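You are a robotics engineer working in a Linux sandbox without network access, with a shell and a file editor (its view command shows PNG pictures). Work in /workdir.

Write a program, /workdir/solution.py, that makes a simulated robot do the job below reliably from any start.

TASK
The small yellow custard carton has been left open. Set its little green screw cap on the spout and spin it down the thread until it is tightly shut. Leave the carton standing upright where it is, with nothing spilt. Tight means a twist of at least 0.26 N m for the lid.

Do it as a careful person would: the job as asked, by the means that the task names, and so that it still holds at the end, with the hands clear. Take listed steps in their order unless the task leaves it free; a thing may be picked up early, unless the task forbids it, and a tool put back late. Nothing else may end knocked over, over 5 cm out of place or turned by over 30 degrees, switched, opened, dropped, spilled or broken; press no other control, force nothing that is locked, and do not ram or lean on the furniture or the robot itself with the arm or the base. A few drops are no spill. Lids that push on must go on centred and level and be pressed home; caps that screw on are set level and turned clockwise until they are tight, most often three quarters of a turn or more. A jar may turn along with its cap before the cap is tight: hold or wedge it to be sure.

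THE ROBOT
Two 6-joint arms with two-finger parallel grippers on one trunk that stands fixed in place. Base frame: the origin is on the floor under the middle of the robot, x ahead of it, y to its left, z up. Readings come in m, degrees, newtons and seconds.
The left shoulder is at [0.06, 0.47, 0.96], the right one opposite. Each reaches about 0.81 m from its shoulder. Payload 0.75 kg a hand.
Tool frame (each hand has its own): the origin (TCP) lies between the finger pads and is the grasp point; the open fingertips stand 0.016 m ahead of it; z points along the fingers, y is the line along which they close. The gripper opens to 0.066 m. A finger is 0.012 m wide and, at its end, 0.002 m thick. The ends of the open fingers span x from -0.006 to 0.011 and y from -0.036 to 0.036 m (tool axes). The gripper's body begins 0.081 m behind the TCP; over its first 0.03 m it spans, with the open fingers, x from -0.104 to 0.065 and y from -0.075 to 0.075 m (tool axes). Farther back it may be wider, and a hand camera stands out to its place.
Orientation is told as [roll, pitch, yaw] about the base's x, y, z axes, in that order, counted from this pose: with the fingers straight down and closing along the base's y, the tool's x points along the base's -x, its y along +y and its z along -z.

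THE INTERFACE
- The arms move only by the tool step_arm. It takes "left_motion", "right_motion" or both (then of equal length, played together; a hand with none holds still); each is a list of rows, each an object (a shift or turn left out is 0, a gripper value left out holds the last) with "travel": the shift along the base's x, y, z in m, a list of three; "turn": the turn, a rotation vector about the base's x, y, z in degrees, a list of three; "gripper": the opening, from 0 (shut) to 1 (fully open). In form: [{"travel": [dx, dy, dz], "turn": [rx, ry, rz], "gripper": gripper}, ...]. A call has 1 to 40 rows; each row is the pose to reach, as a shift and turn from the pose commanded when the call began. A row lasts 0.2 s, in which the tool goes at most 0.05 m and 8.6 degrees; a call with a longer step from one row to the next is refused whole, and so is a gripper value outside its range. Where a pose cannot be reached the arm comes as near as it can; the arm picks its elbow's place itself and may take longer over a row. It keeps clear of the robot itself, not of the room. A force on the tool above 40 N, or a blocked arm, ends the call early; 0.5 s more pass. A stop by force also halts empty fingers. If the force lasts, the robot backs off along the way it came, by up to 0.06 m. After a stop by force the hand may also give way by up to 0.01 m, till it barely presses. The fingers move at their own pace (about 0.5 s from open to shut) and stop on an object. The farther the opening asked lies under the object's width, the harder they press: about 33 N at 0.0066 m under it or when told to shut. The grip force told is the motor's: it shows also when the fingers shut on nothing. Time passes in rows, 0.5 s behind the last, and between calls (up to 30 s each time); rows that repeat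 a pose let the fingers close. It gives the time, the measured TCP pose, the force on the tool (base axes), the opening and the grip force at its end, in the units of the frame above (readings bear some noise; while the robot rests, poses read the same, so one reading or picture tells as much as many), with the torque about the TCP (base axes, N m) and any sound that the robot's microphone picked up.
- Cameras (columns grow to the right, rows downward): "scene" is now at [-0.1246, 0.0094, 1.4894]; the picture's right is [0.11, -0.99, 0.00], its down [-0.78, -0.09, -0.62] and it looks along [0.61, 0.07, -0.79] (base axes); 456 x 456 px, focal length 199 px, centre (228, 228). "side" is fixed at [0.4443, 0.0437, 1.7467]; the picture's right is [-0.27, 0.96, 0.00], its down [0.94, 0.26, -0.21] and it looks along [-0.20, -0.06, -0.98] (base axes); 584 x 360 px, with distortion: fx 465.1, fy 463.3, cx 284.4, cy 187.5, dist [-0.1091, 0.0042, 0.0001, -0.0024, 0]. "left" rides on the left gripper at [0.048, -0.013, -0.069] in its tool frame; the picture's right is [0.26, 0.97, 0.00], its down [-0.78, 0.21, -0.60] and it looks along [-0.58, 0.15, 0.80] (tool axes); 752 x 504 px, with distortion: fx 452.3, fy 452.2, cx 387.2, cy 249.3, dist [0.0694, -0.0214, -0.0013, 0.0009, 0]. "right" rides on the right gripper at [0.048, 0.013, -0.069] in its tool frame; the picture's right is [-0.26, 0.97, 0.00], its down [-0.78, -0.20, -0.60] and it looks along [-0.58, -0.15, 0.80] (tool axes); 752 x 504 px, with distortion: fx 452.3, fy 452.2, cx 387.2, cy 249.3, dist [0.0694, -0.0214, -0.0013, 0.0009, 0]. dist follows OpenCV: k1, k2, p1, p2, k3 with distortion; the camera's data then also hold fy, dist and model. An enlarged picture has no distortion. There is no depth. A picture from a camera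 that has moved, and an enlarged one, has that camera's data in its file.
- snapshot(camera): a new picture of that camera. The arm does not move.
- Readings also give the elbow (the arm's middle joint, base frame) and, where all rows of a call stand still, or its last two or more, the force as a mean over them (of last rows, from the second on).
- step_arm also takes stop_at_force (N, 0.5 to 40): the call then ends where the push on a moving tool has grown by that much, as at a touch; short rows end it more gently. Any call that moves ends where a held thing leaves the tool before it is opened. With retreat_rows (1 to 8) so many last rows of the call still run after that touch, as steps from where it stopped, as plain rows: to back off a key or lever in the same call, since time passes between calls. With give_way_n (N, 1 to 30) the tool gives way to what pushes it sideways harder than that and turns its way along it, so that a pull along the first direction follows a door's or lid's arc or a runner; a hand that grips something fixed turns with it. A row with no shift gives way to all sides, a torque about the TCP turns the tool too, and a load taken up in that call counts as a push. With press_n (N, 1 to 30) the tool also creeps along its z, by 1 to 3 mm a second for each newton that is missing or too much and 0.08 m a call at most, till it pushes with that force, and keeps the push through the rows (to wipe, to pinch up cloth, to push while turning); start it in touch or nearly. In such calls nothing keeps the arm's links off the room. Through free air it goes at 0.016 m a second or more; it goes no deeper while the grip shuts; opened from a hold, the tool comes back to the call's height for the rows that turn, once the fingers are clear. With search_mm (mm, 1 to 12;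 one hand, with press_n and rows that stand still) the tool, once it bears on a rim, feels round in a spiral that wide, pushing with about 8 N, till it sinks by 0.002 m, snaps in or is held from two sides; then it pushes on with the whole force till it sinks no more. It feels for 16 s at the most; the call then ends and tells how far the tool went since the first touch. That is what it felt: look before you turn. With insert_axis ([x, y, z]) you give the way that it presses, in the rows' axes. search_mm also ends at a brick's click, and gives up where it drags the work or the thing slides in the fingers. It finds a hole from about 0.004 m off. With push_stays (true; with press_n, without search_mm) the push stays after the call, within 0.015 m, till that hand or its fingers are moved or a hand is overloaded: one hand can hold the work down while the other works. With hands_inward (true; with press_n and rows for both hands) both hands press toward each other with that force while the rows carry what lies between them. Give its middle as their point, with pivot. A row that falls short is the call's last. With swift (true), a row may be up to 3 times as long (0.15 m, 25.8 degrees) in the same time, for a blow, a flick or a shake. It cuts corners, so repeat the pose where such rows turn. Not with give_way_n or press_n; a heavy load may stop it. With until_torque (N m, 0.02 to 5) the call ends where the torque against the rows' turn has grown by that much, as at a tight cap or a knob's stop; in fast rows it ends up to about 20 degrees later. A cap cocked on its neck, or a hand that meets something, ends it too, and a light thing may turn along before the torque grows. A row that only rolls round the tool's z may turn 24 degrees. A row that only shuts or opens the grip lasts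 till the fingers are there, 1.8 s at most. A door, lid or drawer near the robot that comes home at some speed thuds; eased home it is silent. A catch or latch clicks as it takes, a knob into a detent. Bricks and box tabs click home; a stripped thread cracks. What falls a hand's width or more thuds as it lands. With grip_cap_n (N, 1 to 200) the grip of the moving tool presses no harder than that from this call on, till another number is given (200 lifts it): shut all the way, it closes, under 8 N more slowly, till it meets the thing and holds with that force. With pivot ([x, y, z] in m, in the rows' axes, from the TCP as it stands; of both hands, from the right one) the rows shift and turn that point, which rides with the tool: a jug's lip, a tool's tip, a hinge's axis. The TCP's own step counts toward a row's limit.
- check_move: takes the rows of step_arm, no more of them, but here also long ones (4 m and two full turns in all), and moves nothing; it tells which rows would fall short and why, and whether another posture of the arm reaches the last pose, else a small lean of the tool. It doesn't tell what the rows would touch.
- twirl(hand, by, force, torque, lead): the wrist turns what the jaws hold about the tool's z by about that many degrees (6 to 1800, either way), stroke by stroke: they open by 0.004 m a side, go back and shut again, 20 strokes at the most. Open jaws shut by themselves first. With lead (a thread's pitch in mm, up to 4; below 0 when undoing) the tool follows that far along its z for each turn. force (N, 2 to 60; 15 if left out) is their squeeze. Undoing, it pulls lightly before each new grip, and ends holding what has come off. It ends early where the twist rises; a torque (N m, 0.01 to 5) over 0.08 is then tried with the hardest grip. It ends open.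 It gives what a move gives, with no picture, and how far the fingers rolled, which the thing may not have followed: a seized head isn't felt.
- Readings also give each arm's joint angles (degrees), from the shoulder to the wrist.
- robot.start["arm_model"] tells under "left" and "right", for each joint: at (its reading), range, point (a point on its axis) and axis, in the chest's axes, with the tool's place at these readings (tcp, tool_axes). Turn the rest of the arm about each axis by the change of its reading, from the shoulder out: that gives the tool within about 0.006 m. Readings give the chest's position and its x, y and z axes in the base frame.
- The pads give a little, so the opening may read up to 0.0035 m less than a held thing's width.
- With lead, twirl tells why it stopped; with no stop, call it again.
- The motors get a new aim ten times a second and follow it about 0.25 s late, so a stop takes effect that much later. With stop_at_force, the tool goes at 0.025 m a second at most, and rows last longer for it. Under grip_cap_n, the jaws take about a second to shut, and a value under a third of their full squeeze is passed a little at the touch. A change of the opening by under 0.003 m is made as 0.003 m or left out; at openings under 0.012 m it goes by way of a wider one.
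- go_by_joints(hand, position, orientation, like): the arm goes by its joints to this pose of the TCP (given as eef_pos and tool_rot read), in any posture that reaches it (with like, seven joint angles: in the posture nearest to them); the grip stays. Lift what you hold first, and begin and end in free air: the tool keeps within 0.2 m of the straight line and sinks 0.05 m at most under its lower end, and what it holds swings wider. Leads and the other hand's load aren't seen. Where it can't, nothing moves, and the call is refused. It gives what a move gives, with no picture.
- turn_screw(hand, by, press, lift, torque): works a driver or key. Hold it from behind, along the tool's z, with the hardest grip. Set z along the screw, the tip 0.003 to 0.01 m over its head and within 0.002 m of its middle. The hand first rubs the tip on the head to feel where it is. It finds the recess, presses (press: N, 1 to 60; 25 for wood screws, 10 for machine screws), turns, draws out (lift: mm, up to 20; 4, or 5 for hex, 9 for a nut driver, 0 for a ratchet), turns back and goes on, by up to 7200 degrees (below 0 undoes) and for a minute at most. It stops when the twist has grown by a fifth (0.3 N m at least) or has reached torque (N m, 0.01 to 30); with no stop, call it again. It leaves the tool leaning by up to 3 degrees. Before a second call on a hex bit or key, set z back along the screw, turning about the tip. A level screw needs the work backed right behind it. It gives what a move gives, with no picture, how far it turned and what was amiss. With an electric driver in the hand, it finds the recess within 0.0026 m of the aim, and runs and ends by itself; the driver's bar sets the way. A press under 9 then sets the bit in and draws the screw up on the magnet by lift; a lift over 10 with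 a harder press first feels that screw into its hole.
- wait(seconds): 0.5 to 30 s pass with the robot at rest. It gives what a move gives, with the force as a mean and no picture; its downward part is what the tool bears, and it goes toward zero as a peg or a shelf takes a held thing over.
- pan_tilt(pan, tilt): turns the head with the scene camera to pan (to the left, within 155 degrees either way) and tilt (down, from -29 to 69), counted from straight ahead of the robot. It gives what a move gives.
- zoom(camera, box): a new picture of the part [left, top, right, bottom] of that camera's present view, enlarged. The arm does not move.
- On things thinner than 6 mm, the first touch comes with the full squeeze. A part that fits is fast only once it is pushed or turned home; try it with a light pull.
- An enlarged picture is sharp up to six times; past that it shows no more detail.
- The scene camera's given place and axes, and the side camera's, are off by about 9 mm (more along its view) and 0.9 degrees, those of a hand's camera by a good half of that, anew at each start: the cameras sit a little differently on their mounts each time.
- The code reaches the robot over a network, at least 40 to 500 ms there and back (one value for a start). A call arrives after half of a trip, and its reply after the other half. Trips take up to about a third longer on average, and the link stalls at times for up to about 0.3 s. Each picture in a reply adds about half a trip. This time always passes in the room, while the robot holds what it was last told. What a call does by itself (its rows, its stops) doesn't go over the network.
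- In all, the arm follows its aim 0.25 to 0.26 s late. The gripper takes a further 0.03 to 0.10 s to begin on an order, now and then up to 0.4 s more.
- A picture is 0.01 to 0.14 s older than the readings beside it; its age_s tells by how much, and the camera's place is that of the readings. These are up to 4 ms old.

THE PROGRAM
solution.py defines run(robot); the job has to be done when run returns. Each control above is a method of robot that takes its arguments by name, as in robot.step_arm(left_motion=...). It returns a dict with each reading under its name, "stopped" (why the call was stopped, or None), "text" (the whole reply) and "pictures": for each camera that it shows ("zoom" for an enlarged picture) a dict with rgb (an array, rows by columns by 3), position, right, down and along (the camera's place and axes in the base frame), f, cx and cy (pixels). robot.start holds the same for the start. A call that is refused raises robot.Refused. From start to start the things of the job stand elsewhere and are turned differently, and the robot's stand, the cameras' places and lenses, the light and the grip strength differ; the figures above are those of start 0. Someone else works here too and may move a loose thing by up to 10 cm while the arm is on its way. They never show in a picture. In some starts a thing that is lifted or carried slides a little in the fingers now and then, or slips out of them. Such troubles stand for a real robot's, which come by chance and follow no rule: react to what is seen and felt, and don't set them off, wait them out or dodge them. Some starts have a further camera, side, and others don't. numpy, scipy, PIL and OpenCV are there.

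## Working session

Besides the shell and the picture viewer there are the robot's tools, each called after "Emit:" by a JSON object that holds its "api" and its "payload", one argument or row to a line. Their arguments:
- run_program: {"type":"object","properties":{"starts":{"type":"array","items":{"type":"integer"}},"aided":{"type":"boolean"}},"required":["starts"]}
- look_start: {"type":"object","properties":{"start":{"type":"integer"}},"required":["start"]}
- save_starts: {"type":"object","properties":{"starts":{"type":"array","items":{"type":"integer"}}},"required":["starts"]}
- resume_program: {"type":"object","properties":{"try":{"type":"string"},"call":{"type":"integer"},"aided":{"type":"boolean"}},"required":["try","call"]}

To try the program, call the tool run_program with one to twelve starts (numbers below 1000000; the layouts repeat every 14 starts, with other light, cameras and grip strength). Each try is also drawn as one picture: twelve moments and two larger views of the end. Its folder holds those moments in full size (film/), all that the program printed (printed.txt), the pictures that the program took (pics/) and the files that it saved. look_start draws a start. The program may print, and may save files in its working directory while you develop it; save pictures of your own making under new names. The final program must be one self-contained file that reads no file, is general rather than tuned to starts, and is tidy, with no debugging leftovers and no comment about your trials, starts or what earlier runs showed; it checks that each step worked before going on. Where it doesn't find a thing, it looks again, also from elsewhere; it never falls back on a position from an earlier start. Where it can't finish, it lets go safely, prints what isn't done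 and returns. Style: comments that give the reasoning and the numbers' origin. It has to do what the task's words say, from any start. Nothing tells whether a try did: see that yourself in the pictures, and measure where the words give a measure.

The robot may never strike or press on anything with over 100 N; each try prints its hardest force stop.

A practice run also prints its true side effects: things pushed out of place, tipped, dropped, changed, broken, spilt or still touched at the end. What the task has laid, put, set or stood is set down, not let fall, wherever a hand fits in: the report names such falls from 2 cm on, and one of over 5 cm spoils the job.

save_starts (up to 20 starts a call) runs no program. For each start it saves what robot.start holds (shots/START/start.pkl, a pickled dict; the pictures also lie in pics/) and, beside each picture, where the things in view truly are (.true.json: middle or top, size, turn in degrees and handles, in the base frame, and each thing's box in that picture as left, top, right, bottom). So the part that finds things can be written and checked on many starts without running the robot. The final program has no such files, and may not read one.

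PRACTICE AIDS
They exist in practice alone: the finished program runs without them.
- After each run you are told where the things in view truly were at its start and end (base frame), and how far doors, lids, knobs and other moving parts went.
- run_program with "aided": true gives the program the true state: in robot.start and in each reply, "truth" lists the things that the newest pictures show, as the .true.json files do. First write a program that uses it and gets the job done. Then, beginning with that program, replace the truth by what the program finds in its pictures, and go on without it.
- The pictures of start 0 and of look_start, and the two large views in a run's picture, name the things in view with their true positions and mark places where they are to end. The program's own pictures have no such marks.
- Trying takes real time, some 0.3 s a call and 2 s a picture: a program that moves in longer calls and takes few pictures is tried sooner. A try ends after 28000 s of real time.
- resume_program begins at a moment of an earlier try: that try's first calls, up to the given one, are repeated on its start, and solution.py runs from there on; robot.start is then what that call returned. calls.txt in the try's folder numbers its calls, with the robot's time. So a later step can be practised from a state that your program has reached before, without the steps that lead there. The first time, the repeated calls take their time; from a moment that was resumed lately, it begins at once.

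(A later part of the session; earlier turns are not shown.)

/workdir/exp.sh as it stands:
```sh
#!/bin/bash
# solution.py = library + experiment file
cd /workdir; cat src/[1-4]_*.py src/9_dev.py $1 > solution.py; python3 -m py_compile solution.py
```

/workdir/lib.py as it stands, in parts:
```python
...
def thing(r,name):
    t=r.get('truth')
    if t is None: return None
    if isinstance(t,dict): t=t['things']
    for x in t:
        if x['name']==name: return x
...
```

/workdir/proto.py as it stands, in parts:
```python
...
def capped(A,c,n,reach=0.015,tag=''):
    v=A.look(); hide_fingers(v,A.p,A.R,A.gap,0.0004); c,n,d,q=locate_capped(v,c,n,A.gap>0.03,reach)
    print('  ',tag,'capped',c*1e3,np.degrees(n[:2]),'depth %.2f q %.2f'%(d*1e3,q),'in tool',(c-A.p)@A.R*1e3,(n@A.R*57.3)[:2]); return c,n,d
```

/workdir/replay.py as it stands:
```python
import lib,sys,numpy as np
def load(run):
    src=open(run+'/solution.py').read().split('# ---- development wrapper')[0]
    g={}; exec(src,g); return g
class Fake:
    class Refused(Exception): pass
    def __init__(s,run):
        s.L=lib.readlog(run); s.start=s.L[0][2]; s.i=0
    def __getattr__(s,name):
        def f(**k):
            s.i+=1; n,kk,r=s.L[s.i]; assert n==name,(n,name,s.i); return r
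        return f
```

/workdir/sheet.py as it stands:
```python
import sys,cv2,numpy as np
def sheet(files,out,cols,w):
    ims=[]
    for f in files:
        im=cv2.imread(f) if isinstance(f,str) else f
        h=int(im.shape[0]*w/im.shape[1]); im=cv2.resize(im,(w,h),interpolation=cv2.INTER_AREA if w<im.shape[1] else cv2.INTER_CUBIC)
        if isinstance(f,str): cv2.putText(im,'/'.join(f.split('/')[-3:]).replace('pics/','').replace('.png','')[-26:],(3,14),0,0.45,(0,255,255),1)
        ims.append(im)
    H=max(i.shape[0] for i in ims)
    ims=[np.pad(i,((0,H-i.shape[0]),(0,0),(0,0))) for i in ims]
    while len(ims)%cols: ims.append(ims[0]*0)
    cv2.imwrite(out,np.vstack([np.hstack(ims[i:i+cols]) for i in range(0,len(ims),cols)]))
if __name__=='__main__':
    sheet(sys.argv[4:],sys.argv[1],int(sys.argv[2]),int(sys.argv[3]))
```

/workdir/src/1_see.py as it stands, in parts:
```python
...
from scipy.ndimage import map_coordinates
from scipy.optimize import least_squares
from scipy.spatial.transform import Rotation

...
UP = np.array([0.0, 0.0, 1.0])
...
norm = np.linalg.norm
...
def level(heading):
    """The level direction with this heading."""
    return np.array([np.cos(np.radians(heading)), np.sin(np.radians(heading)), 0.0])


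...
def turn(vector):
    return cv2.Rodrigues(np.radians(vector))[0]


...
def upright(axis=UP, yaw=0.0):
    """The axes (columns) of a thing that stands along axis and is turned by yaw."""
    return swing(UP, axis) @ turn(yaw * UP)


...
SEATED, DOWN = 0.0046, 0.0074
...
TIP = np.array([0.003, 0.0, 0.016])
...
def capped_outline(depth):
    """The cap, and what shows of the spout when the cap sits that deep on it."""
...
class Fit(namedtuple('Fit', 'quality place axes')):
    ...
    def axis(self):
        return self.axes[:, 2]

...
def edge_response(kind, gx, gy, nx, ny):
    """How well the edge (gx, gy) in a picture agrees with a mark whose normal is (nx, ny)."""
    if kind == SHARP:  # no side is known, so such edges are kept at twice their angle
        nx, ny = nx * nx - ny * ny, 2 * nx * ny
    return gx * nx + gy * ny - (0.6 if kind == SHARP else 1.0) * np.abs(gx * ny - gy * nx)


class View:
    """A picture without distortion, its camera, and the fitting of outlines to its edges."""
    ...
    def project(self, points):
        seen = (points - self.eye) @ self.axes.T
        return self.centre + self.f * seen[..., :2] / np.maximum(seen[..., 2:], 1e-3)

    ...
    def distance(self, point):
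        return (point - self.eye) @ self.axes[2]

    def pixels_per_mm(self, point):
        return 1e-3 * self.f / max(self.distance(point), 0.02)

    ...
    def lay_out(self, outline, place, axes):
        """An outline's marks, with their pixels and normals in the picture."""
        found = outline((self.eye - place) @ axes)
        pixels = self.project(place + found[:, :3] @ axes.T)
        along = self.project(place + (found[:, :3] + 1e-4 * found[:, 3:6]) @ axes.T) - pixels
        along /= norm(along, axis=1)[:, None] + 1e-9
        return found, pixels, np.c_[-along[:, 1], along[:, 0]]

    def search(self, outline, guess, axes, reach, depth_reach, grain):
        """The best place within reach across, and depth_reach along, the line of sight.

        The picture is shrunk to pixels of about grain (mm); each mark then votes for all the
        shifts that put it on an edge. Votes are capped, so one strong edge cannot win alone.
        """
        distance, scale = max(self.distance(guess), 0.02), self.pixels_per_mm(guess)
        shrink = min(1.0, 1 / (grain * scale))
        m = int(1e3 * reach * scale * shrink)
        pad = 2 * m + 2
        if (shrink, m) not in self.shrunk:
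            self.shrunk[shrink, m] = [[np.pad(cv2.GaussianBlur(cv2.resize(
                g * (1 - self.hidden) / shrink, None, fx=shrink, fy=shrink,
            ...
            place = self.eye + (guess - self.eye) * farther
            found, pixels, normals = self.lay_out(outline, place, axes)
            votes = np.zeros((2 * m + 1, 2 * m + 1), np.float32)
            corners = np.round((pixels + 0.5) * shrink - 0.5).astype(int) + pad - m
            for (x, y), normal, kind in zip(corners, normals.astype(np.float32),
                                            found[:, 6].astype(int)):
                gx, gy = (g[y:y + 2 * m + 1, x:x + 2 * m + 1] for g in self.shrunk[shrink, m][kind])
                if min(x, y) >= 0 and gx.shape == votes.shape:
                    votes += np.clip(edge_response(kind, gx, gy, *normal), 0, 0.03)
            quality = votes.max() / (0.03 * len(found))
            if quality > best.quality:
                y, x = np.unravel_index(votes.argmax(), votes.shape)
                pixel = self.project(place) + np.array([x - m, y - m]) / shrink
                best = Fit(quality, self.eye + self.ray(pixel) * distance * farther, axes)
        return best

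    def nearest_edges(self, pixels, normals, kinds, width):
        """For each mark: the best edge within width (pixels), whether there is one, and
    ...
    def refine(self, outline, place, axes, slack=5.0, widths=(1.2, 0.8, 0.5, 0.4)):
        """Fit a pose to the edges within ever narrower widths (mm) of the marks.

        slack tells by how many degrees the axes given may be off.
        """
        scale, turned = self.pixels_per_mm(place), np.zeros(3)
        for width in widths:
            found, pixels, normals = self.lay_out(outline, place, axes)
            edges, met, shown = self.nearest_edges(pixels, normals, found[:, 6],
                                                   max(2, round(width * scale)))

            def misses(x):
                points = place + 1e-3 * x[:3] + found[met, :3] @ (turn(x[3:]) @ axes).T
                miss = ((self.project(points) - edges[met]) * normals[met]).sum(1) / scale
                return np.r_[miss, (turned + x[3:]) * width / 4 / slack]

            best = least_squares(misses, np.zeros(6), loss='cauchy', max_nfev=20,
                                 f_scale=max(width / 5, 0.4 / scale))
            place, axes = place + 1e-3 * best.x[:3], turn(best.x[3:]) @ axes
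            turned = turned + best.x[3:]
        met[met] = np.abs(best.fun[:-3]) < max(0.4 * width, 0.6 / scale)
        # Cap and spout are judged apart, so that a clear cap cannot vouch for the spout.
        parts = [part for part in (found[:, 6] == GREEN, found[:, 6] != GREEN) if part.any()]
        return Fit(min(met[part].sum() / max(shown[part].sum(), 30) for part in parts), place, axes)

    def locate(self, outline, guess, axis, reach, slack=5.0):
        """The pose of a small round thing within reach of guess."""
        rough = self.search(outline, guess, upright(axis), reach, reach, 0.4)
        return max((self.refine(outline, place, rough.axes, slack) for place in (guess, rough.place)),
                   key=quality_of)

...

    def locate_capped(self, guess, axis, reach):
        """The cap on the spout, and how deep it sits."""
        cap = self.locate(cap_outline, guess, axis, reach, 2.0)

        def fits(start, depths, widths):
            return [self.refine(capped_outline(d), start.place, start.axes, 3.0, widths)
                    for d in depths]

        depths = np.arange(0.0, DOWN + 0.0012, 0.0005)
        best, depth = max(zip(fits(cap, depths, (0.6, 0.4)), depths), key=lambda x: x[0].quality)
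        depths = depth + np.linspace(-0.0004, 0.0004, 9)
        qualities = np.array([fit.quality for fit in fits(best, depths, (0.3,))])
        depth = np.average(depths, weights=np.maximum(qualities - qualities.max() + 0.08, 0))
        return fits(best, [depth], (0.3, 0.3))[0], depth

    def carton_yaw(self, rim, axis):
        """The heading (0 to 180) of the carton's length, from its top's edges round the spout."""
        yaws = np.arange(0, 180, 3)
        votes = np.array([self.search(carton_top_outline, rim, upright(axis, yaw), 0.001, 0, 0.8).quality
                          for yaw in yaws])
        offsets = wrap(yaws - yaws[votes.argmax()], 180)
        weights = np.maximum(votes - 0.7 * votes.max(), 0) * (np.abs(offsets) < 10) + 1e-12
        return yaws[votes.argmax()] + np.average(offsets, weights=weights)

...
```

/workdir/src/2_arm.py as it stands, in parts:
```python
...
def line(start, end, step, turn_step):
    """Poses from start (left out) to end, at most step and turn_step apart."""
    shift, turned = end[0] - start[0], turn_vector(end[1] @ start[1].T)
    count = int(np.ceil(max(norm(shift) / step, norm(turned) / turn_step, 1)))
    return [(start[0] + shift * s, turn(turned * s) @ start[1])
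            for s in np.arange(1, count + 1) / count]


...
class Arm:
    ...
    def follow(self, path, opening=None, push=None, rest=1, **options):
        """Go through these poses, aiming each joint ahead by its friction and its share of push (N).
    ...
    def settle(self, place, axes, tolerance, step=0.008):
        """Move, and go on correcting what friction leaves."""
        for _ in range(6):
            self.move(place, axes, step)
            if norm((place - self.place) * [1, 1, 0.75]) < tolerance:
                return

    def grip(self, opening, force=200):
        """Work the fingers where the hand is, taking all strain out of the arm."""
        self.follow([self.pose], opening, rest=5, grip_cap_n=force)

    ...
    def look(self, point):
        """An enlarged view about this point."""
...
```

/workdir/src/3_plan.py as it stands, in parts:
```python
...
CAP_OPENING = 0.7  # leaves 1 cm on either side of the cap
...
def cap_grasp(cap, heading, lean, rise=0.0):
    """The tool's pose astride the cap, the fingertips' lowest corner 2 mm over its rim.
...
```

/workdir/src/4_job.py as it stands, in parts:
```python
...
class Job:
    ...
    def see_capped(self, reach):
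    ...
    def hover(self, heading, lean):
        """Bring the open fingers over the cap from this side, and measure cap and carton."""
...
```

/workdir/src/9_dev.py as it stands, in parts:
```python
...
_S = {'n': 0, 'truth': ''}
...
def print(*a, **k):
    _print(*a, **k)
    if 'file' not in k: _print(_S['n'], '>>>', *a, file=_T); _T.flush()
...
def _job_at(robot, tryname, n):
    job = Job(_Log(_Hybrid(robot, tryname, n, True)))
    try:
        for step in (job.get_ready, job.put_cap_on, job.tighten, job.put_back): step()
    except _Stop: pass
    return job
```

```bash
cd /workdir && awk '$1>=99 && $1<=106' runs/020_start8/trace.txt | cut -c1-150; grep -m1 locate_capped runs/020_start8/trace.txt; cat > e4.py <<'E'
def run(robot):
    job=_job_at(robot,'020_start8',104); A=job.turner
    last={}
    os_=A.sense
    def sense(r): last['r']=r; os_(r)
    A.sense=sense
    def stroke(first,last_,lean,press,fwd=0.003,rise=0,step=4,**opt):
        end=job.hover(last_,lean); start=job.hover(first,lean)
        def pose():
            p,R=cap_grasp(job.capped,first,lean,-0.0005+rise); return p+fwd*level(first),R
        for _ in range(3):
            A.settle(*pose(),0.0013); job.see_capped(0.006)
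            if norm(pose()[0]-A.place)<0.0018: break
        A.grip(0.0)
        c=A.look(job.capped.place).locate(cap_outline,job.capped.place,job.capped.axis,0.006); rel0=(c.place-(A.place+A.axes@TIP))@upright(c.axis,first)*1e3
        frames=line((start.place,upright(start.axis)),(end.place,upright(end.axis,last_-first)),1,step)
        place,axes=(A.place-start.place)@upright(start.axis),upright(start.axis).T@A.axes
        txt=''
        try: A.follow([A.pose]*2+[(p+R@place,R@axes) for p,R in frames],push=-press*start.axis,rest=2,**opt)
        except Trouble as t: txt=str(t)[26:80]
        r=last['r']; T=r['left_wrist_torque'];F=r['left_wrist_force']
        c=A.look(end.place).locate(cap_outline,end.place,end.axis,0.008); rel1=(c.place-(A.place+A.axes@TIP))@upright(c.axis,last_)*1e3
        tr=_S['truth']
        A.follow([A.pose],rest=0); A.grip(CAP_OPENING); job.capped=end
        job.hover(last_,lean)
        print('press',press,'T',T,'F',F,'cap-tip',rel0,rel1,txt,tr,'|',_S['truth'])
    for press in (12,16,20,24,24):
        stroke(-27,-62,35,press,until_torque=0.3)
    for i in range(2):
        stroke(-72,-12,35,0)
E
./exp.sh e4.py
```

```text
99   L follow [ 423.6  202.5 1035.9] [-72  36   0] gap 26.1 eff [0.9 4.8 0.6 0.4 0.6] 0.13 lid [ 424  199 1022] y-166 t2 cus [423 200 957] y156 t1
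100   L follow [ 423.9  202.5 1036. ] [-72  36   0] gap 26.1 eff [ 0.2  0.1  0.2 -0.1 -0.2] 0.03 lid [ 424  199 1022] y-166 t2 cus [423 200 957] y156 
101   L grip [ 423.7  204.3 1035.1] [-73  35   0] gap 46.1 eff [ 0.3 -0.6 -1.7 -0.1  0.3] -0.04 lid [ 421  201 1021] y-166 t0 cus [421 201 956] y156 t
102   L move [ 422.9  204.5 1051.4] [-73  35   0] err [-0.6 -0.   2.1]
103   L settle [ 420.4  199.4 1051.8] [-73  36   1] err [-0.1  0.6  2.5]
104     locate_capped q0.69 [ 422.9  198.3 1017.2] [-0.6  0.8]  depth 7.2 lid [ 421  201 1021] y-166 t0 cus [421 201 956] y156 t0
104     yaw 155
104 >>> The cap is 7.2 mm deep, the twist -0.16 N m.
104 == turn_cap -17.0 -72.0 35 5
105   L settle [ 415.5  200.4 1046.1] [-18  35   1] err [-1.6 -0.  -2.8]
106     locate_capped q0.55 [ 421.1  199.  1014.5] [-0.1  0.4]  depth 7.2 lid [ 421  201 1021] y-166 t0 cus [421 201 956] y156 t0
106     yaw 156
33     locate_capped q0.47 [ 427.9  191.1 1019.6] [-0.3  0.2]  depth 4.6 lid [ 427  191 1024] y111 t1 cus [426 192 957] y-173 t1
```

Emit:
{"api": "resume_program", "payload": {
  "try": "020_start8",
  "call": 104,
  "aided": true
}}

```text
start 8: the program ran to its end; ended at 296 s after 123 calls; force stops 2, the hardest at 40 N; side effects: none; picture: runs/022_start8/film.png
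truly, at the start (base frame, m): custard carton middle [0.426, 0.192, 0.956], turned -173.0 degrees; lid middle [0.41, -0.1, 0.895], turned 90.0 degrees; mug middle [0.61, 0.182, 1.294], turned -129.0 degrees; mug middle [0.609, 0.013, 1.294], turned -122.0 degrees; mug middle [0.613, 0.345, 1.294], turned -120.0 degrees; fruit bowl middle [0.55, 0.45, 0.932], turned 90.0 degrees; soup bowl middle [0.665, -0.157, 1.281], turned -89.0 degrees; apple middle [0.66, -0.05, 0.92], turned 140.0 degrees; apple middle [0.66, -0.15, 0.923], turned -170.0 degrees; apple middle [0.66, 0.05, 0.92], turned 90.0 degrees
truly, at the end (base frame, m): custard carton middle [0.412, 0.217, 0.956], turned -172.0 degrees; lid middle [0.412, 0.217, 1.021], turned -149.0 degrees; fruit bowl middle [0.55, 0.45, 0.932], turned 90.0 degrees; mug middle [0.61, 0.182, 1.294], turned -129.0 degrees; apple middle [0.66, 0.05, 0.92], turned 90.0 degrees; mug middle [0.613, 0.345, 1.294], turned -120.0 degrees; mug middle [0.609, 0.013, 1.294], turned -122.0 degrees; apple middle [0.66, -0.05, 0.92], turned 140.0 degrees; mug middle [0.731, 0.178, 1.294], turned -127.0 degrees; soup bowl middle [0.668, -0.358, 1.281], turned -90.0 degrees; mug middle [0.727, 0.349, 1.294], turned -126.0 degrees; dresser top drawer middle [0.482, -0.342, 0.739], slid to 0.0 (shut 0.0, open 0.3); mug middle [0.729, 0.012, 1.294], turned -127.0 degrees
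truly, parts that move: dresser top drawer slides from 0 (shut) to 300 (open) mm: 0 at the start, 0 to 0 on the way, 0 at the end; dresser third drawer slides from 0 (shut) to 300 (open) mm: 0 at the start, 0 to 0 on the way, 0 at the end
The cap sits 4.6 mm deep on the spout.
The cap is 5.7 mm deep, the twist -0.24 N m.
The cap is 6.2 mm deep, the twist -0.30 N m.
The cap is 6.5 mm deep, the twist -0.29 N m.
The cap is 6.9 mm deep, the twist -0.18 N m.
The cap is 7.2 mm deep, the twist -0.16 N m.
press 12 T [0.07, -0.58, 0.4] F [-11.6, 6.2, 14.8] cap-tip [-3.7  0.3 -4.2] [-3.3  0.7 -4.1]  lid [ 424  205 1021] y159 t0 cus [424 205 956] y129 t0 | lid [ 423  206 1021] y159 t0 cus [423 206 956] y128 t0
press 16 T [0.15, -0.37, 0.41] F [-15.8, 6.3, 19.8] cap-tip [-3.8  0.5 -2.4] [-3.4  0.4 -2.7]  lid [ 420  207 1021] y125 t0 cus [420 207 956] y98 t0 | lid [ 420  207 1021] y124 t0 cus [419 207 956] y97 t0
press 20 T [0.0, -0.42, 0.48] F [-17.8, 10.0, 24.3] cap-tip [-4.   0.4 -7. ] [-4.   0.7 -6.7]  lid [ 419  210 1021] y91 t0 cus [419 210 956] y69 t0 | lid [ 419  212 1021] y90 t0 cus [419 212 956] y67 t0
press 24 T [0.21, 0.12, 0.05] F [-3.2, 0.5, 0.1] cap-tip [-4.   0.4 -3.8] [-3.5 -1.8 -3.8] stopped in row 3 (left hand): the force on the tool pa lid [ 419  213 1021] y90 t0 cus [419 213 957] y67 t0 | lid [ 419  213 1021] y90 t0 cus [419 213 956] y67 t0
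press 24 T [0.02, -0.16, -0.01] F [-1.9, 2.5, 0.2] cap-tip [-3.5  0.4 -3.2] [-3.2 -1.6 -3.4] stopped in row 4 (left hand): the force on the tool pa lid [ 419  213 1021] y90 t0 cus [419 213 957] y67 t0 | lid [ 419  213 1021] y90 t0 cus [419 213 956] y67 t0
press 0 T [-0.49, 0.09, -0.2] F [-10.1, 10.1, -0.8] cap-tip [-3.5  0.5 -3.3] [-3.9  0.5 -3.5]  lid [ 416  212 1022] y151 t1 cus [415 214 957] y127 t1 | lid [ 415  216 1021] y150 t0 cus [415 216 956] y127 t0
press 0 T [-0.41, 0.02, -0.1] F [-10.4, 10.4, -0.8] cap-tip [-4.8  0.5 -4.2] [-4.4  0.5 -4.4]  lid [ 412  213 1022] y-150 t2 cus [412 215 957] y-173 t2 | lid [ 412  217 1021] y-149 t0 cus [412 217 956] y-172 t0
```

```bash
cd /workdir && grep -h "locate_capped" runs/019_start2/trace.txt runs/020_start10/trace.txt runs/020_start8/trace.txt | awk '{print $3}' | sort | awk '{a[NR]=$1} END{print NR, a[1],a[2],a[3],a[5],a[10],a[int(NR/2)],a[NR]}'; grep "locate_capped q0.[0-3]" runs/019_start2/trace.txt runs/020_start10/trace.txt runs/020_start8/trace.txt | cut -c1-170 | head; python3 show.py runs/020_start10 145 147
```

```text
155 q0.31 q0.37 q0.41 q0.46 q0.51 q0.65 q0.82
runs/020_start10/trace.txt:145     locate_capped q0.37 [ 452.3  113.2 1020.5] [-0.6 -3.1]  depth 5.0 lid [ 448  124 1021] y167 t0 cus [447 125 957] y55 t0
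runs/020_start10/trace.txt:174     locate_capped q0.31 [ 452.9  113.  1020.2] [-1.3 -2.5]  depth 4.9 lid [ 447  125 1021] y166 t0 cus [447 125 957] y54 t0
```

View /workdir/v/a.png

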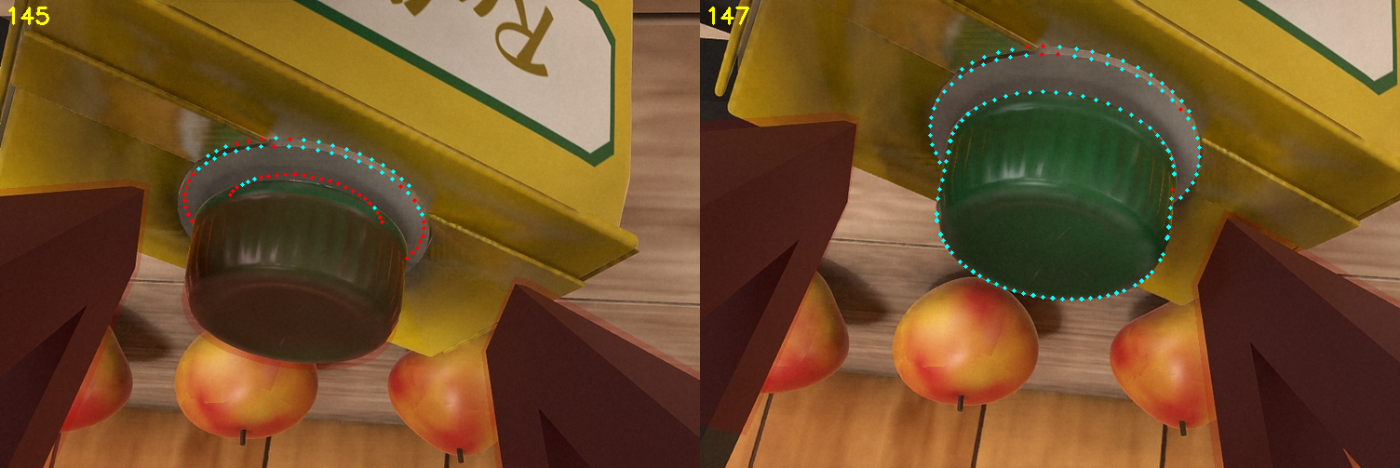

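```bash
cd /workdir && cat > collect.py <<'E'
"""collect the inputs of locate_capped from logged runs -> data/<run>.pkl"""
import sys,pickle,os,cv2,lib
from replay import *
from multiprocessing import Pool
def one(run):
    g=load('runs/'+run); F=Fake('runs/'+run); V=g['View']; out=[]; g['print']=lambda *a:None
    oi=V.__init__
    def init(self,p,shift=0.0): oi(self,p,shift); self.src=(p,shift)
    V.__init__=init; ol=V.locate_capped; st={}
    def lc(self,guess,axis,reach):
        r=ol(self,guess,axis,reach); a,b=lib.thing(F.L[F.i][2],'lid'),lib.thing(F.L[F.i][2],'custard carton'); true=None
        if a and b and a['centre'][2]<1.0255:
            rel=a['yaw']-b['yaw']
            st['t']=st.get('t',0)+((st.get('rel',rel)-rel+180)%360-180); st['rel']=rel; true=4.6+st['t']/90
        out.append(dict(run=run,call=F.i,src=self.src,hidden=cv2.imencode('.png',self.hidden)[1],args=(guess,axis,reach),q=r[0].quality,place=r[0].place,depth=r[1],true=true)); return r
    V.locate_capped=lc
    try: g['run'](F)
    except (IndexError,AssertionError): pass
    pickle.dump(out,open('data/%s.pkl'%run,'wb')); return len(out)
if __name__=='__main__':
    os.makedirs('data',exist_ok=True)
    with Pool(os.cpu_count()) as p: print(p.map(one,sys.argv[1:]))
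E
nproc; time OMP_NUM_THREADS=1 python3 collect.py 019_start2 020_start10 020_start8 020_start1 020_start9
```

```text
2
[37, 43, 75, 7, 6]
real	0m57.355s
user	1m30.999s
sys	0m2.109s
```

```bash
cd /workdir && cat > ev.py <<'E'
import pickle,glob,sys,time
exec(open('src/1_see.py').read())
np.set_printoptions(precision=1,suppress=True,linewidth=200)
def items(pat='*'):
    return [x for f in sorted(glob.glob('data/%s.pkl'%pat)) for x in pickle.load(open(f,'rb'))]
def view(x):
    v=View(*x['src']); v.hidden=cv2.imdecode(x['hidden'],0); return v
E
python3 - <<'E'
exec(open('ev.py').read())
X=items()
e=np.array([x['depth']*1e3-x['true'] for x in X if x['true']]); print(len(e),np.percentile(e,[0,1,5,25,50,75,95,99,100]).round(2).tolist())
for x in X:
    if x['true'] and abs(x['depth']*1e3-x['true'])>0.45: print(x['run'],x['call'],'%.2f %.1f %.1f'%(x['q'],x['depth']*1e3,x['true']))
for x in X:
    if x['run']=='020_start10' and x['call'] in(145,174):
        v=view(x); guess,axis,reach=x['args']
        cap=v.locate(cap_outline,guess,axis,reach,2.0); print(cap.quality,cap.place*1e3,cap.axis*57.3,axis*57.3)
        for w in ((0.6,0.4),(1.2,0.8,0.5,0.4)):
            print([round(v.refine(capped_outline(d),cap.place,cap.axes,3.0,w).quality,2) for d in np.arange(0,.0086,.0005)])
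        f=v.locate(capped_outline(.0075),guess,axis,reach,3.0); print(f.quality,f.place*1e3,f.axis*57.3)
E
```

```text
168 [-4.6, -3.24, -0.29, -0.05, 0.01, 0.1, 0.25, 1.35, 3.92]
020_start10 66 0.50 5.2 4.6
020_start10 112 0.57 6.7 6.2
020_start10 121 0.41 6.4 7.0
020_start10 145 0.37 5.0 7.6
020_start10 174 0.31 4.9 7.6
020_start8 53 0.59 5.7 5.2
020_start9 38 0.10 0.2 4.6
020_start9 39 0.03 7.5 4.6
020_start9 41 0.14 8.5 4.6
020_start9 42 0.00 -0.0 4.6
0.6111111111111112 [ 454.2  112.8 1019.6] [-1.9 -2.4 57.2] [-3.7 -2.3 57.1]
[np.float64(0.06), np.float64(0.11), np.float64(0.1), np.float64(0.01), np.float64(0.02), np.float64(0.06), np.float64(0.04), np.float64(0.2), np.float64(0.21), np.float64(0.36), np.float64(0.38), np.float64(0.17), np.float64(0.26), np.float64(0.08), np.float64(0.04), np.float64(0.18), np.float64(0.11), np.float64(0.11)]
[np.float64(0.1), np.float64(0.1), np.float64(0.09), np.float64(0.01), np.float64(0.02), np.float64(0.05), np.float64(0.25), np.float64(0.19), np.float64(0.22), np.float64(0.36), np.float64(0.38), np.float64(0.28), np.float64(0.25), np.float64(0.42), np.float64(0.08), np.float64(0.2), np.float64(0.14), np.float64(0.11)]
0.5373134328358209 [ 449.   114.1 1021.3] [-4.5 -2.1 57.1]
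0.625 [ 454.1  112.5 1019.6] [-2.3 -2.4 57.2] [-4.  -2.1 57.1]
[np.float64(0.1), np.float64(0.06), np.float64(0.1), np.float64(0.01), np.float64(0.01), np.float64(0.04), np.float64(0.11), np.float64(0.18), np.float64(0.2), np.float64(0.34), np.float64(0.36), np.float64(0.32), np.float64(0.31), np.float64(0.06), np.float64(0.07), np.float64(0.15), np.float64(0.16), np.float64(0.05)]
[np.float64(0.13), np.float64(0.06), np.float64(0.09), np.float64(0.15), np.float64(0.01), np.float64(0.05), np.float64(0.21), np.float64(0.2), np.float64(0.2), np.float64(0.33), np.float64(0.37), np.float64(0.21), np.float64(0.31), np.float64(0.32), np.float64(0.04), np.float64(0.15), np.float64(0.14), np.float64(0.05)]
0.38028169014084506 [ 447.6  114.3 1021.9] [-2.  -2.7 57.2]
```

```bash
cd /workdir && python3 - <<'E'
import re
s=open('src/1_see.py').read()
old=s[s.index("    def locate_capped("):s.index("    def carton_yaw(")]
new='''    def locate_capped(self, guess, axis, reach):
        """The cap on the spout, and how deep it sits."""
        def refined(start, depth, *widths):
            return self.refine(capped_outline(depth), start.place, start.axes, 3.0, widths)

        cap = self.locate(cap_outline, guess, axis, reach, 2.0)
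        fits = [(refined(cap, depth, 0.6, 0.4), depth) for depth in np.arange(0, DOWN + 0.001, 0.0005)]
        # In the shade the cap's rim may mislead, so it is also sought together with the flange.
        fits += [(self.locate(capped_outline(depth), guess, axis, reach, 3.0), depth)
                 for depth in np.linspace(SEATED, DOWN, 5)]
        best, depth = max(fits, key=lambda fit: fit[0].quality)
        depths = depth + np.linspace(-0.0004, 0.0004, 9)
        qualities = np.array([refined(best, depth, 0.3).quality for depth in depths])
        depth = np.average(depths, weights=np.maximum(qualities - qualities.max() + 0.08, 0))
        return refined(best, depth, 0.3, 0.3), depth

'''
open('src/1_see.py','w').write(s.replace(old,new))
E
cat > ev1.py <<'E'
exec(open('ev.py').read())
from multiprocessing import Pool
X=items(sys.argv[1] if len(sys.argv)>1 else '*')
def f(i):
    x=X[i]; t=time.process_time(); fit,d=view(x).locate_capped(*x['args']); return fit.quality,d*1e3,norm(fit.place-x['place'])*1e3,time.process_time()-t
with Pool(2) as p: R=p.map(f,range(len(X)))
e=np.array([r[1]-x['true'] for r,x in zip(R,X) if x['true']]); print(len(e),np.percentile(e,[0,1,5,25,50,75,95,99,100]).round(2).tolist(),'time',np.mean([r[3] for r in R]),'q',np.percentile([r[0] for r in R],[5,10,50]).round(2).tolist())
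for r,x in zip(R,X):
    if x['true'] and (abs(r[1]-x['true'])>0.4 or r[2]>1.5 or r[0]<0.42): print(x['run'],x['call'],'q %.2f (%.2f) d %.1f (%.1f) true %.1f moved %.1f'%(r[0],x['q'],r[1],x['depth']*1e3,x['true'],r[2]))
E
OMP_NUM_THREADS=1 python3 ev1.py
```

```text
168 [-1.61, -0.43, -0.14, -0.04, 0.02, 0.1, 0.54, 2.33, 2.95] time 0.7897229652440477 q [0.29, 0.5, 0.65]
019_start2 123 q 0.40 (0.61) d 6.8 (6.5) true 6.4 moved 0.6
020_start1 51 q 0.20 (0.20) d 4.2 (4.2) true 4.6 moved 0.0
020_start1 52 q 0.20 (0.20) d 4.3 (4.3) true 4.6 moved 0.0
020_start1 54 q 0.26 (0.23) d 7.6 (4.2) true 4.6 moved 11.4
020_start1 55 q 0.25 (0.23) d 6.7 (4.2) true 4.6 moved 12.8
020_start10 66 q 0.50 (0.50) d 5.2 (5.2) true 4.6 moved 0.0
020_start10 112 q 0.57 (0.57) d 6.7 (6.7) true 6.2 moved 0.0
020_start10 121 q 0.41 (0.41) d 6.4 (6.4) true 7.0 moved 0.0
020_start10 145 q 0.71 (0.37) d 7.5 (5.0) true 7.6 moved 4.5
020_start10 174 q 0.36 (0.31) d 6.0 (4.9) true 7.6 moved 3.5
020_start8 53 q 0.65 (0.59) d 5.4 (5.7) true 5.2 moved 4.1
020_start8 59 q 0.57 (0.45) d 5.3 (5.6) true 5.2 moved 2.7
020_start8 66 q 0.58 (0.53) d 6.3 (6.2) true 5.8 moved 1.1
020_start8 79 q 0.51 (0.62) d 6.9 (6.5) true 6.3 moved 4.8
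020_start8 97 q 0.56 (0.55) d 7.4 (7.0) true 6.9 moved 0.1
020_start8 119 q 0.72 (0.72) d 7.3 (7.5) true 7.4 moved 1.6
020_start8 166 q 0.05 (0.72) d 7.7 (7.7) true 7.4 moved 0.3
020_start9 38 q 0.22 (0.10) d 5.3 (0.2) true 4.6 moved 13.8
020_start9 39 q 0.17 (0.03) d 5.3 (7.5) true 4.6 moved 3.4
020_start9 41 q 0.17 (0.14) d 7.4 (8.5) true 4.6 moved 14.9
020_start9 42 q 0.17 (0.00) d 6.7 (-0.0) true 4.6 moved 22.0
```

```bash
cd /workdir && cat >> ev.py <<'E'
def draw(v,outline,f,txt=''):
    im=np.clip(v.rgb[...,::-1]*1.3,0,255).astype(np.uint8).copy(); im[v.hidden>0]=im[v.hidden>0]*0.8+np.array([0,0,30])
    found,px,nr=v.lay_out(outline,f.place,f.axes); e,met,shown=v.nearest_edges(px,nr,found[:,6],max(2,round(0.3*v.pixels_per_mm(f.place))))
    for u,m,s in zip(px,met,shown):
        if s: cv2.circle(im,tuple(np.round(u).astype(int).tolist()),1,(255,255,0) if m else (0,0,255),-1)
    c=v.project(f.place+0.003*UP); r=int(22*v.pixels_per_mm(f.place)); im=cv2.getRectSubPix(im,(2*r,2*r),tuple(c.tolist())); im=cv2.resize(im,(450,450))
    cv2.putText(im,txt,(5,20),0,0.55,(255,255,255),2); return im
E
python3 - <<'E'
exec(open('ev.py').read())
import sheet
L=[]
for x in items():
    if (x['run'],x['call']) in [('020_start8',166),('020_start8',79),('020_start8',53),('020_start10',174),('020_start10',121),('019_start2',123)]:
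        v=view(x); f,d=v.locate_capped(*x['args']); print(x['run'],x['call'],f.quality,f.place*1e3,x['place']*1e3,x['args'][0]*1e3,f.axis[:2]*57.3,x['args'][1][:2]*57.3,v.pixels_per_mm(f.place))
        L.append(draw(v,capped_outline(d),f,'%s %d q%.2f d%.1f/%.1f'%(x['run'][4:],x['call'],f.quality,d*1e3,x['true'])))
sheet.sheet(L,'v/a.png',3,450)
E
```

```text
019_start2 123 0.4027777777777778 [ 446.9  102.6 1011.3] [ 447.2  102.2 1011. ] [ 444.   103.1 1011.2] [ 2.7 -0.9] [ 3.1 -3.3] 7.830449015908057
020_start10 121 0.4084507042253521 [ 453.3  113.6 1019.9] [ 453.3  113.6 1019.9] [ 447.8  119.3 1010.7] [-7.  -1.7] [-3.5 -2.1] 7.962588516044014
020_start10 174 0.35802469135802467 [ 449.6  113.2 1021.6] [ 452.9  113.  1020.2] [ 446.9  120.2 1009.6] [ 1.1 -4.1] [-4.  -2.1] 8.202881245031692
020_start8 53 0.6538461538461539 [ 425.9  190.1 1019.6] [ 424.3  193.2 1021.7] [ 426.9  190.3 1020.4] [-1.   0.7] [-0.7  0.6] 8.306432688101443
020_start8 79 0.5070422535211268 [ 421.4  195.9 1020.8] [ 423.4  192.2 1018.4] [ 423.6  192.3 1019.3] [-0.4 -0. ] [-0.3  1.4] 8.691969217511433
020_start8 166 0.05172413793103448 [ 430.3  208.8 1015.4] [ 430.6  208.9 1015.2] [ 435.7  208.2 1017.1] [0.9 0.9] [-1.   1.4] 8.731176414755403
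```

View /workdir/v/a.png

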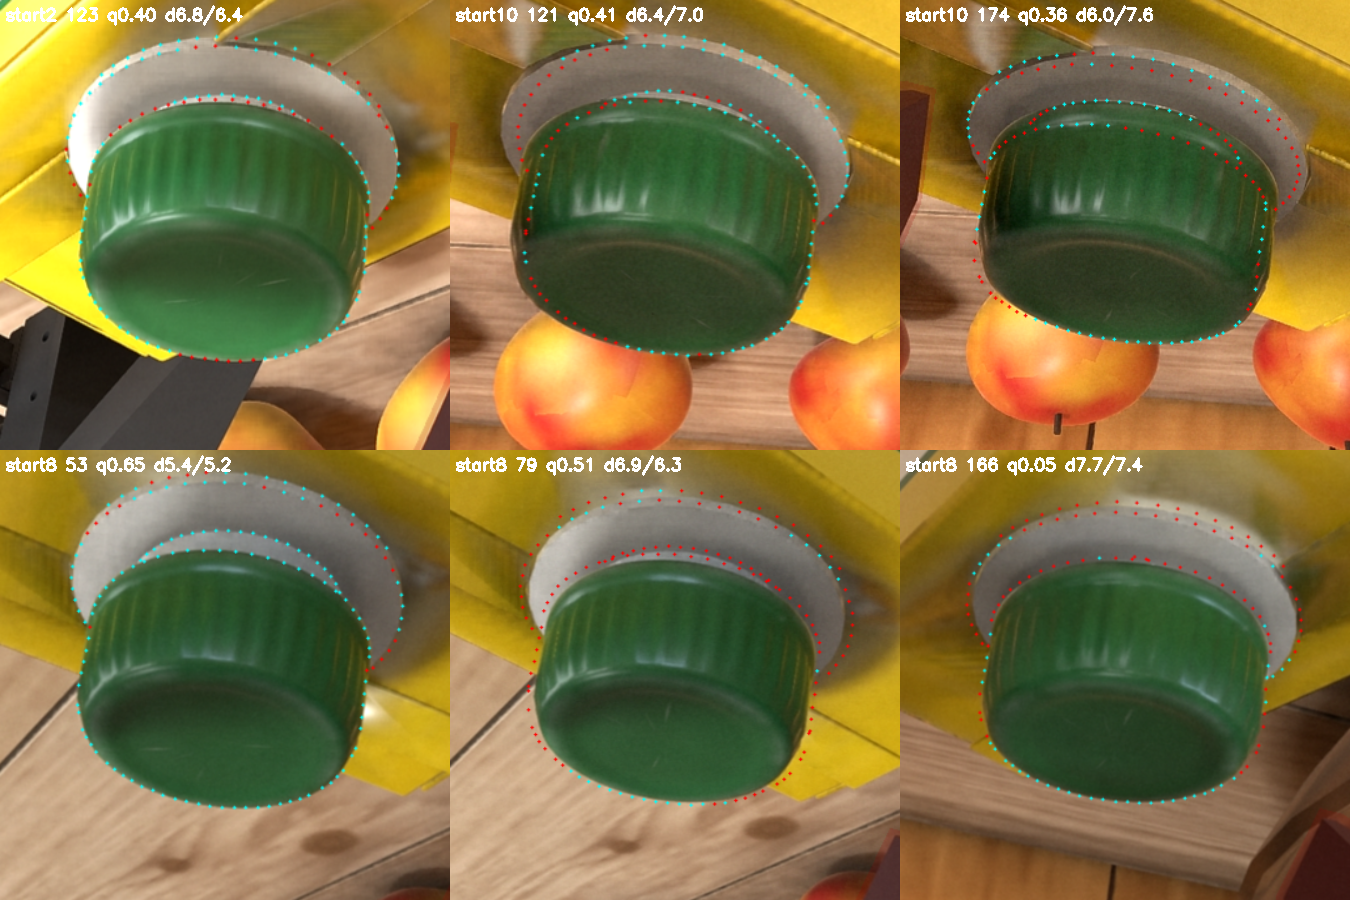

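```bash
cd /workdir && python3 - <<'E'
s=open('src/1_see.py').read()
old=s[s.index("        scale, turned = self.pixels_per_mm(place), np.zeros(3)"):s.index("        # Cap and spout are judged apart")]
new='''        scale, turned = self.pixels_per_mm(place), np.zeros(3)
        for width in widths:
            found, pixels, normals = self.lay_out(outline, place, axes)
            edges, met, shown = self.nearest_edges(pixels, normals, found[:, 6],
                                                   max(2, round(width * scale)))
            # How far (mm) each mark misses its edge, and how that changes per mm and per degree.
            arms = found[:, :3] @ axes.T
            nudges = [*1e-3 * np.eye(3), *(np.cross(np.radians(axis), arms) for axis in np.eye(3))]
            rates = np.transpose([((self.project(place + arms + 0.01 * nudge) - pixels) * normals).sum(1)
                                  for nudge in nudges]) / 0.01 / scale
            first = misses = np.where(met, ((pixels - edges) * normals).sum(1) / scale, 0)
            stiffness = np.repeat([0.01, width / 4 / slack], 3) ** 2
            for _ in range(10):  # least squares, in which stray edges count ever less
                weighted = rates.T * met / (1 + (misses / max(width / 5, 0.4 / scale)) ** 2)
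                step = -np.linalg.solve(weighted @ rates + np.diag(stiffness),
                                        weighted @ first + stiffness * np.r_[0, 0, 0, turned])
                misses = first + rates @ step
            place, axes, turned = place + 1e-3 * step[:3], turn(step[3:]) @ axes, turned + step[3:]
        met &= np.abs(misses) < max(0.4 * width, 0.6 / scale)
'''
s=s.replace(old,new).replace("from scipy.optimize import least_squares\n","")
open('src/1_see.py','w').write(s)
E
OMP_NUM_THREADS=1 python3 ev1.py
```

```text
168 [-0.92, -0.32, -0.13, -0.05, 0.01, 0.09, 0.23, 2.37, 2.93] time 0.4335272300416666 q [0.38, 0.54, 0.65]
020_start1 48 q 0.49 (0.44) d 5.3 (4.6) true 4.6 moved 1.0
020_start1 51 q 0.20 (0.20) d 4.2 (4.2) true 4.6 moved 0.0
020_start1 52 q 0.20 (0.20) d 4.3 (4.3) true 4.6 moved 0.0
020_start1 54 q 0.27 (0.23) d 7.5 (4.2) true 4.6 moved 11.5
020_start1 55 q 0.26 (0.23) d 6.7 (4.2) true 4.6 moved 12.7
020_start10 101 q 0.72 (0.55) d 5.5 (5.6) true 5.4 moved 1.6
020_start10 121 q 0.43 (0.41) d 6.9 (6.4) true 7.0 moved 4.4
020_start10 145 q 0.71 (0.37) d 7.5 (5.0) true 7.6 moved 4.5
020_start10 174 q 0.35 (0.31) d 6.7 (4.9) true 7.6 moved 1.3
020_start8 53 q 0.65 (0.59) d 5.3 (5.7) true 5.2 moved 4.2
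020_start8 59 q 0.58 (0.45) d 5.3 (5.6) true 5.2 moved 2.7
020_start8 97 q 0.56 (0.55) d 7.4 (7.0) true 6.9 moved 0.1
020_start8 119 q 0.72 (0.72) d 7.2 (7.5) true 7.4 moved 1.6
020_start8 166 q 0.61 (0.72) d 7.4 (7.7) true 7.4 moved 2.9
020_start8 179 q 0.69 (0.70) d 7.4 (7.6) true 7.4 moved 1.8
020_start8 202 q 0.69 (0.49) d 7.4 (7.6) true 7.4 moved 2.8
020_start8 232 q 0.68 (0.51) d 7.4 (7.6) true 7.4 moved 2.5
020_start9 38 q 0.24 (0.10) d 5.2 (0.2) true 4.6 moved 14.0
020_start9 39 q 0.13 (0.03) d 5.4 (7.5) true 4.6 moved 2.4
020_start9 41 q 0.17 (0.14) d 7.5 (8.5) true 4.6 moved 21.1
020_start9 42 q 0.21 (0.00) d 6.7 (-0.0) true 4.6 moved 22.1
```

```bash
cd /workdir && python3 - <<'E'
exec(open('ev.py').read())
import sheet
L=[]
for x in items():
    if (x['run'],x['call']) in [('020_start10',174),('020_start10',121),('020_start10',145)]:
        v=view(x); f,d=v.locate_capped(*x['args']); print(x['run'],x['call'],f.quality,f.place*1e3,f.axis[:2]*57.3,x['args'])
        L.append(draw(v,capped_outline(d),f,'%s %d q%.2f d%.1f/%.1f'%(x['run'][4:],x['call'],f.quality,d*1e3,x['true'])))
        g,a,r=x['args']; s=v.search(cap_outline,g,upright(a),r,r,0.4); print('  search',s.quality,s.place*1e3,v.distance(s.place)-v.distance(g))
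        s=v.search(cap_outline,g,upright(a),r*1.5,r*1.5,0.4); print('  search wide',s.quality,s.place*1e3,v.distance(s.place)-v.distance(g))
        f,d=v.locate_capped(g,a,r*1.5); print('  wide',f.quality,f.place*1e3,d)
E
```

```text
020_start10 121 0.43243243243243246 [ 449.4  114.  1022.1] [-1.3 -2. ] (array([0.4, 0.1, 1. ]), array([-0.1, -0. ,  1. ]), 0.012)
  search 0.9649551 [ 455.6  112.5 1018.6] 0.006464290579366885
  search wide 0.9649551 [ 455.6  112.5 1018.6] 0.006464290579366885
  wide 0.43243243243243246 [ 449.4  114.  1022.1] 0.006864355000557475
020_start10 145 0.7142857142857143 [ 448.2  114.4 1021.8] [-3.6 -2.4] (array([0.4, 0.1, 1. ]), array([-0.1, -0. ,  1. ]), 0.012)
  search 0.95607346 [ 454.9  112.5 1018.3] 0.006496698184957031
  search wide 0.95607346 [ 454.9  112.5 1018.3] 0.006496698184957031
  wide 0.625 [ 448.3  114.4 1021.8] 0.007307272082298688
020_start10 174 0.3472222222222222 [ 452.8  112.  1019.4] [-5.5 -1.7] (array([0.4, 0.1, 1. ]), array([-0.1, -0. ,  1. ]), 0.012)
  search 0.94642824 [ 454.7  112.2 1018.5] 0.0064682995626557105
  search wide 0.94642824 [ 454.7  112.2 1018.5] 0.0064682995626557105
  wide 0.52 [ 447.7  114.3 1021.9] 0.007138888888888889
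```

```bash
cd /workdir && cat > collect.py <<'E'
"""collect the inputs of the top-level fits from logged runs -> data/<run>.pkl"""
import sys,pickle,os,cv2,lib
from replay import *
from multiprocessing import Pool
def one(run):
    g=load('runs/'+run); F=Fake('runs/'+run); V=g['View']; out=[]; g['print']=lambda *a:None
    oi=V.__init__
    def init(self,p,shift=0.0):
        oi(self,p,shift); p=dict(p); p['rgb']=cv2.imencode('.png',p['rgb'])[1]; self.src=(p,shift)
    V.__init__=init; st={'d':0}
    def wrap(name):
        ol=getattr(V,name)
        def lc(self,*args,**kw):
            st['d']+=1; r=ol(self,*args,**kw); st['d']-=1
            if st['d']: return r
            a,b=lib.thing(F.L[F.i][2],'lid'),lib.thing(F.L[F.i][2],'custard carton'); true=None
            if name=='locate_capped' and a and b and a['centre'][2]<1.0255:
                rel=a['yaw']-b['yaw']
                st['t']=st.get('t',0)+((st.get('rel',rel)-rel+180)%360-180); st['rel']=rel; true=4.6+st['t']/90
            f=r[0] if name=='locate_capped' else None if name=='carton_yaw' else r
            out.append(dict(run=run,call=F.i,name=name,src=self.src,hidden=cv2.imencode('.png',self.hidden)[1],args=[x.__name__ if callable(x) else x for x in args],
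                q=f and f.quality,place=f and f.place,axes=f and f.axes,depth=r[1] if name=='locate_capped' else r if name=='carton_yaw' else None,true=true,carton=b,lid=a)); return r
        setattr(V,name,lc)
    for n in('locate','locate_capped','locate_carton','carton_yaw'): wrap(n)
    try: g['run'](F)
    except (IndexError,AssertionError): pass
    pickle.dump(out,open('data/%s.pkl'%run,'wb')); return len(out)
if __name__=='__main__':
    os.makedirs('data',exist_ok=True)
    with Pool(2) as p: print(p.map(one,sys.argv[1:]))
E
OMP_NUM_THREADS=1 python3 collect.py 019_start2 020_start10 020_start8 020_start1 020_start9
python3 - <<'E'
s=open('ev.py').read()
s=s.replace("v=View(*x['src']);","p=dict(x['src'][0]); p['rgb']=cv2.imdecode(p['rgb'],1); v=View(p,x['src'][1]);")
open('ev.py','w').write(s)
s=open('src/1_see.py').read()
s=s.replace("votes += np.clip(edge_response(kind, gx, gy, *normal), 0, 0.03)","votes += 1 - 1 / (1 + np.maximum(edge_response(kind, gx, gy, *normal), 0) / 0.025)")
s=s.replace("quality = votes.max() / (0.03 * len(found))","quality = votes.max() / len(found)")
s=s.replace("Votes are capped, so","Votes level off, so")
open('src/1_see.py','w').write(s)
E
cat > ev1.py <<'E'
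exec(open('ev.py').read())
from multiprocessing import Pool
X=items(sys.argv[1] if len(sys.argv)>1 else '*')
if len(sys.argv)>2: X=[x for x in X if x['name']==sys.argv[2]]
def f(i):
    x=X[i]; t=time.process_time(); r=getattr(view(x),x['name'])(*[globals()[a] if isinstance(a,str) else a for a in x['args']])
    if x['name']=='carton_yaw': return 1,wrap(r-x['depth'],180),0,time.process_time()-t
    fit,d=r if x['name']=='locate_capped' else (r,0)
    return fit.quality,d*1e3,norm(fit.place-x['place'])*1e3,time.process_time()-t
with Pool(2) as p: R=p.map(f,range(len(X)))
e=np.array([r[1]-x['true'] for r,x in zip(R,X) if x['true']]+[0]); print(len(e),np.percentile(e,[0,1,5,25,50,75,95,99,100]).round(2).tolist())
key=lambda x:x['args'][0] if x['name']=='locate' else x['name']
for k in sorted(set(map(key,X))):
    S=[(r,x) for r,x in zip(R,X) if key(x)==k]
    print(k,len(S),'time %.2f'%np.mean([r[3] for r,x in S]),'q',np.percentile([r[0] for r,x in S],[0,10,50]).round(2).tolist(),'old',np.percentile([x['q'] or 1 for r,x in S],[0,10,50]).round(2).tolist())
    for r,x in S:
        if k=='carton_yaw':
            if abs(r[1])>2: print('  ',x['run'],x['call'],'%.0f %.0f'%(x['depth'],r[1]),x['carton'] and x['carton']['yaw']%180)
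        elif (x['true'] and abs(r[1]-x['true'])>0.4) or r[2]>(1.5 if k!='locate_capped' else 5) or r[0]<0.42 or r[0]<x['q']-0.15: print('  ',x['run'],x['call'],'q %.2f (%.2f) moved %.1f'%(r[0],x['q'],r[2]),'d %.1f true %.1f'%(r[1],x['true']) if x['true'] else '')
E
OMP_NUM_THREADS=1 python3 ev1.py
```

```text
[74, 88, 133, 20, 18]
169 [-4.73, -0.45, -0.15, -0.05, 0.01, 0.08, 0.19, 0.97, 1.43]
cap_outline 39 time 0.15 q [0.75, 0.87, 0.96] old [0.77, 0.88, 0.95]
carton_yaw 99 time 0.15 q [1.0, 1.0, 1.0] old [1.0, 1.0, 1.0]
locate_capped 168 time 0.50 q [0.05, 0.54, 0.65] old [0.03, 0.51, 0.65]
   020_start1 48 q 0.49 (0.44) moved 1.0 d 5.3 true 4.6
   020_start1 51 q 0.20 (0.20) moved 0.0 d 4.2 true 4.6
   020_start1 52 q 0.20 (0.20) moved 0.0 d 4.3 true 4.6
   020_start1 54 q 0.23 (0.23) moved 0.0 d 4.2 true 4.6
   020_start1 55 q 0.23 (0.23) moved 0.0 d 4.2 true 4.6
   020_start10 121 q 0.72 (0.41) moved 5.1 d 6.9 true 7.0
   020_start10 174 q 0.49 (0.31) moved 2.0 d 7.1 true 7.6
   020_start8 97 q 0.56 (0.55) moved 0.1 d 7.4 true 6.9
   020_start9 38 q 0.10 (0.10) moved 0.4 d -0.1 true 4.6
   020_start9 39 q 0.13 (0.03) moved 2.4 d 5.4 true 4.6
   020_start9 41 q 0.09 (0.14) moved 7.3 d 5.9 true 4.6
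   020_start9 42 q 0.05 (0.00) moved 24.2 d 6.0 true 4.6
locate_carton 12 time 0.41 q [0.32, 0.67, 0.79] old [0.32, 0.68, 0.78]
   020_start8 142 q 0.32 (0.32) moved 1.3 
spout_outline 15 time 0.42 q [0.62, 0.7, 0.74] old [0.63, 0.7, 0.74]
   020_start1 30 q 0.73 (0.74) moved 1.7 
```

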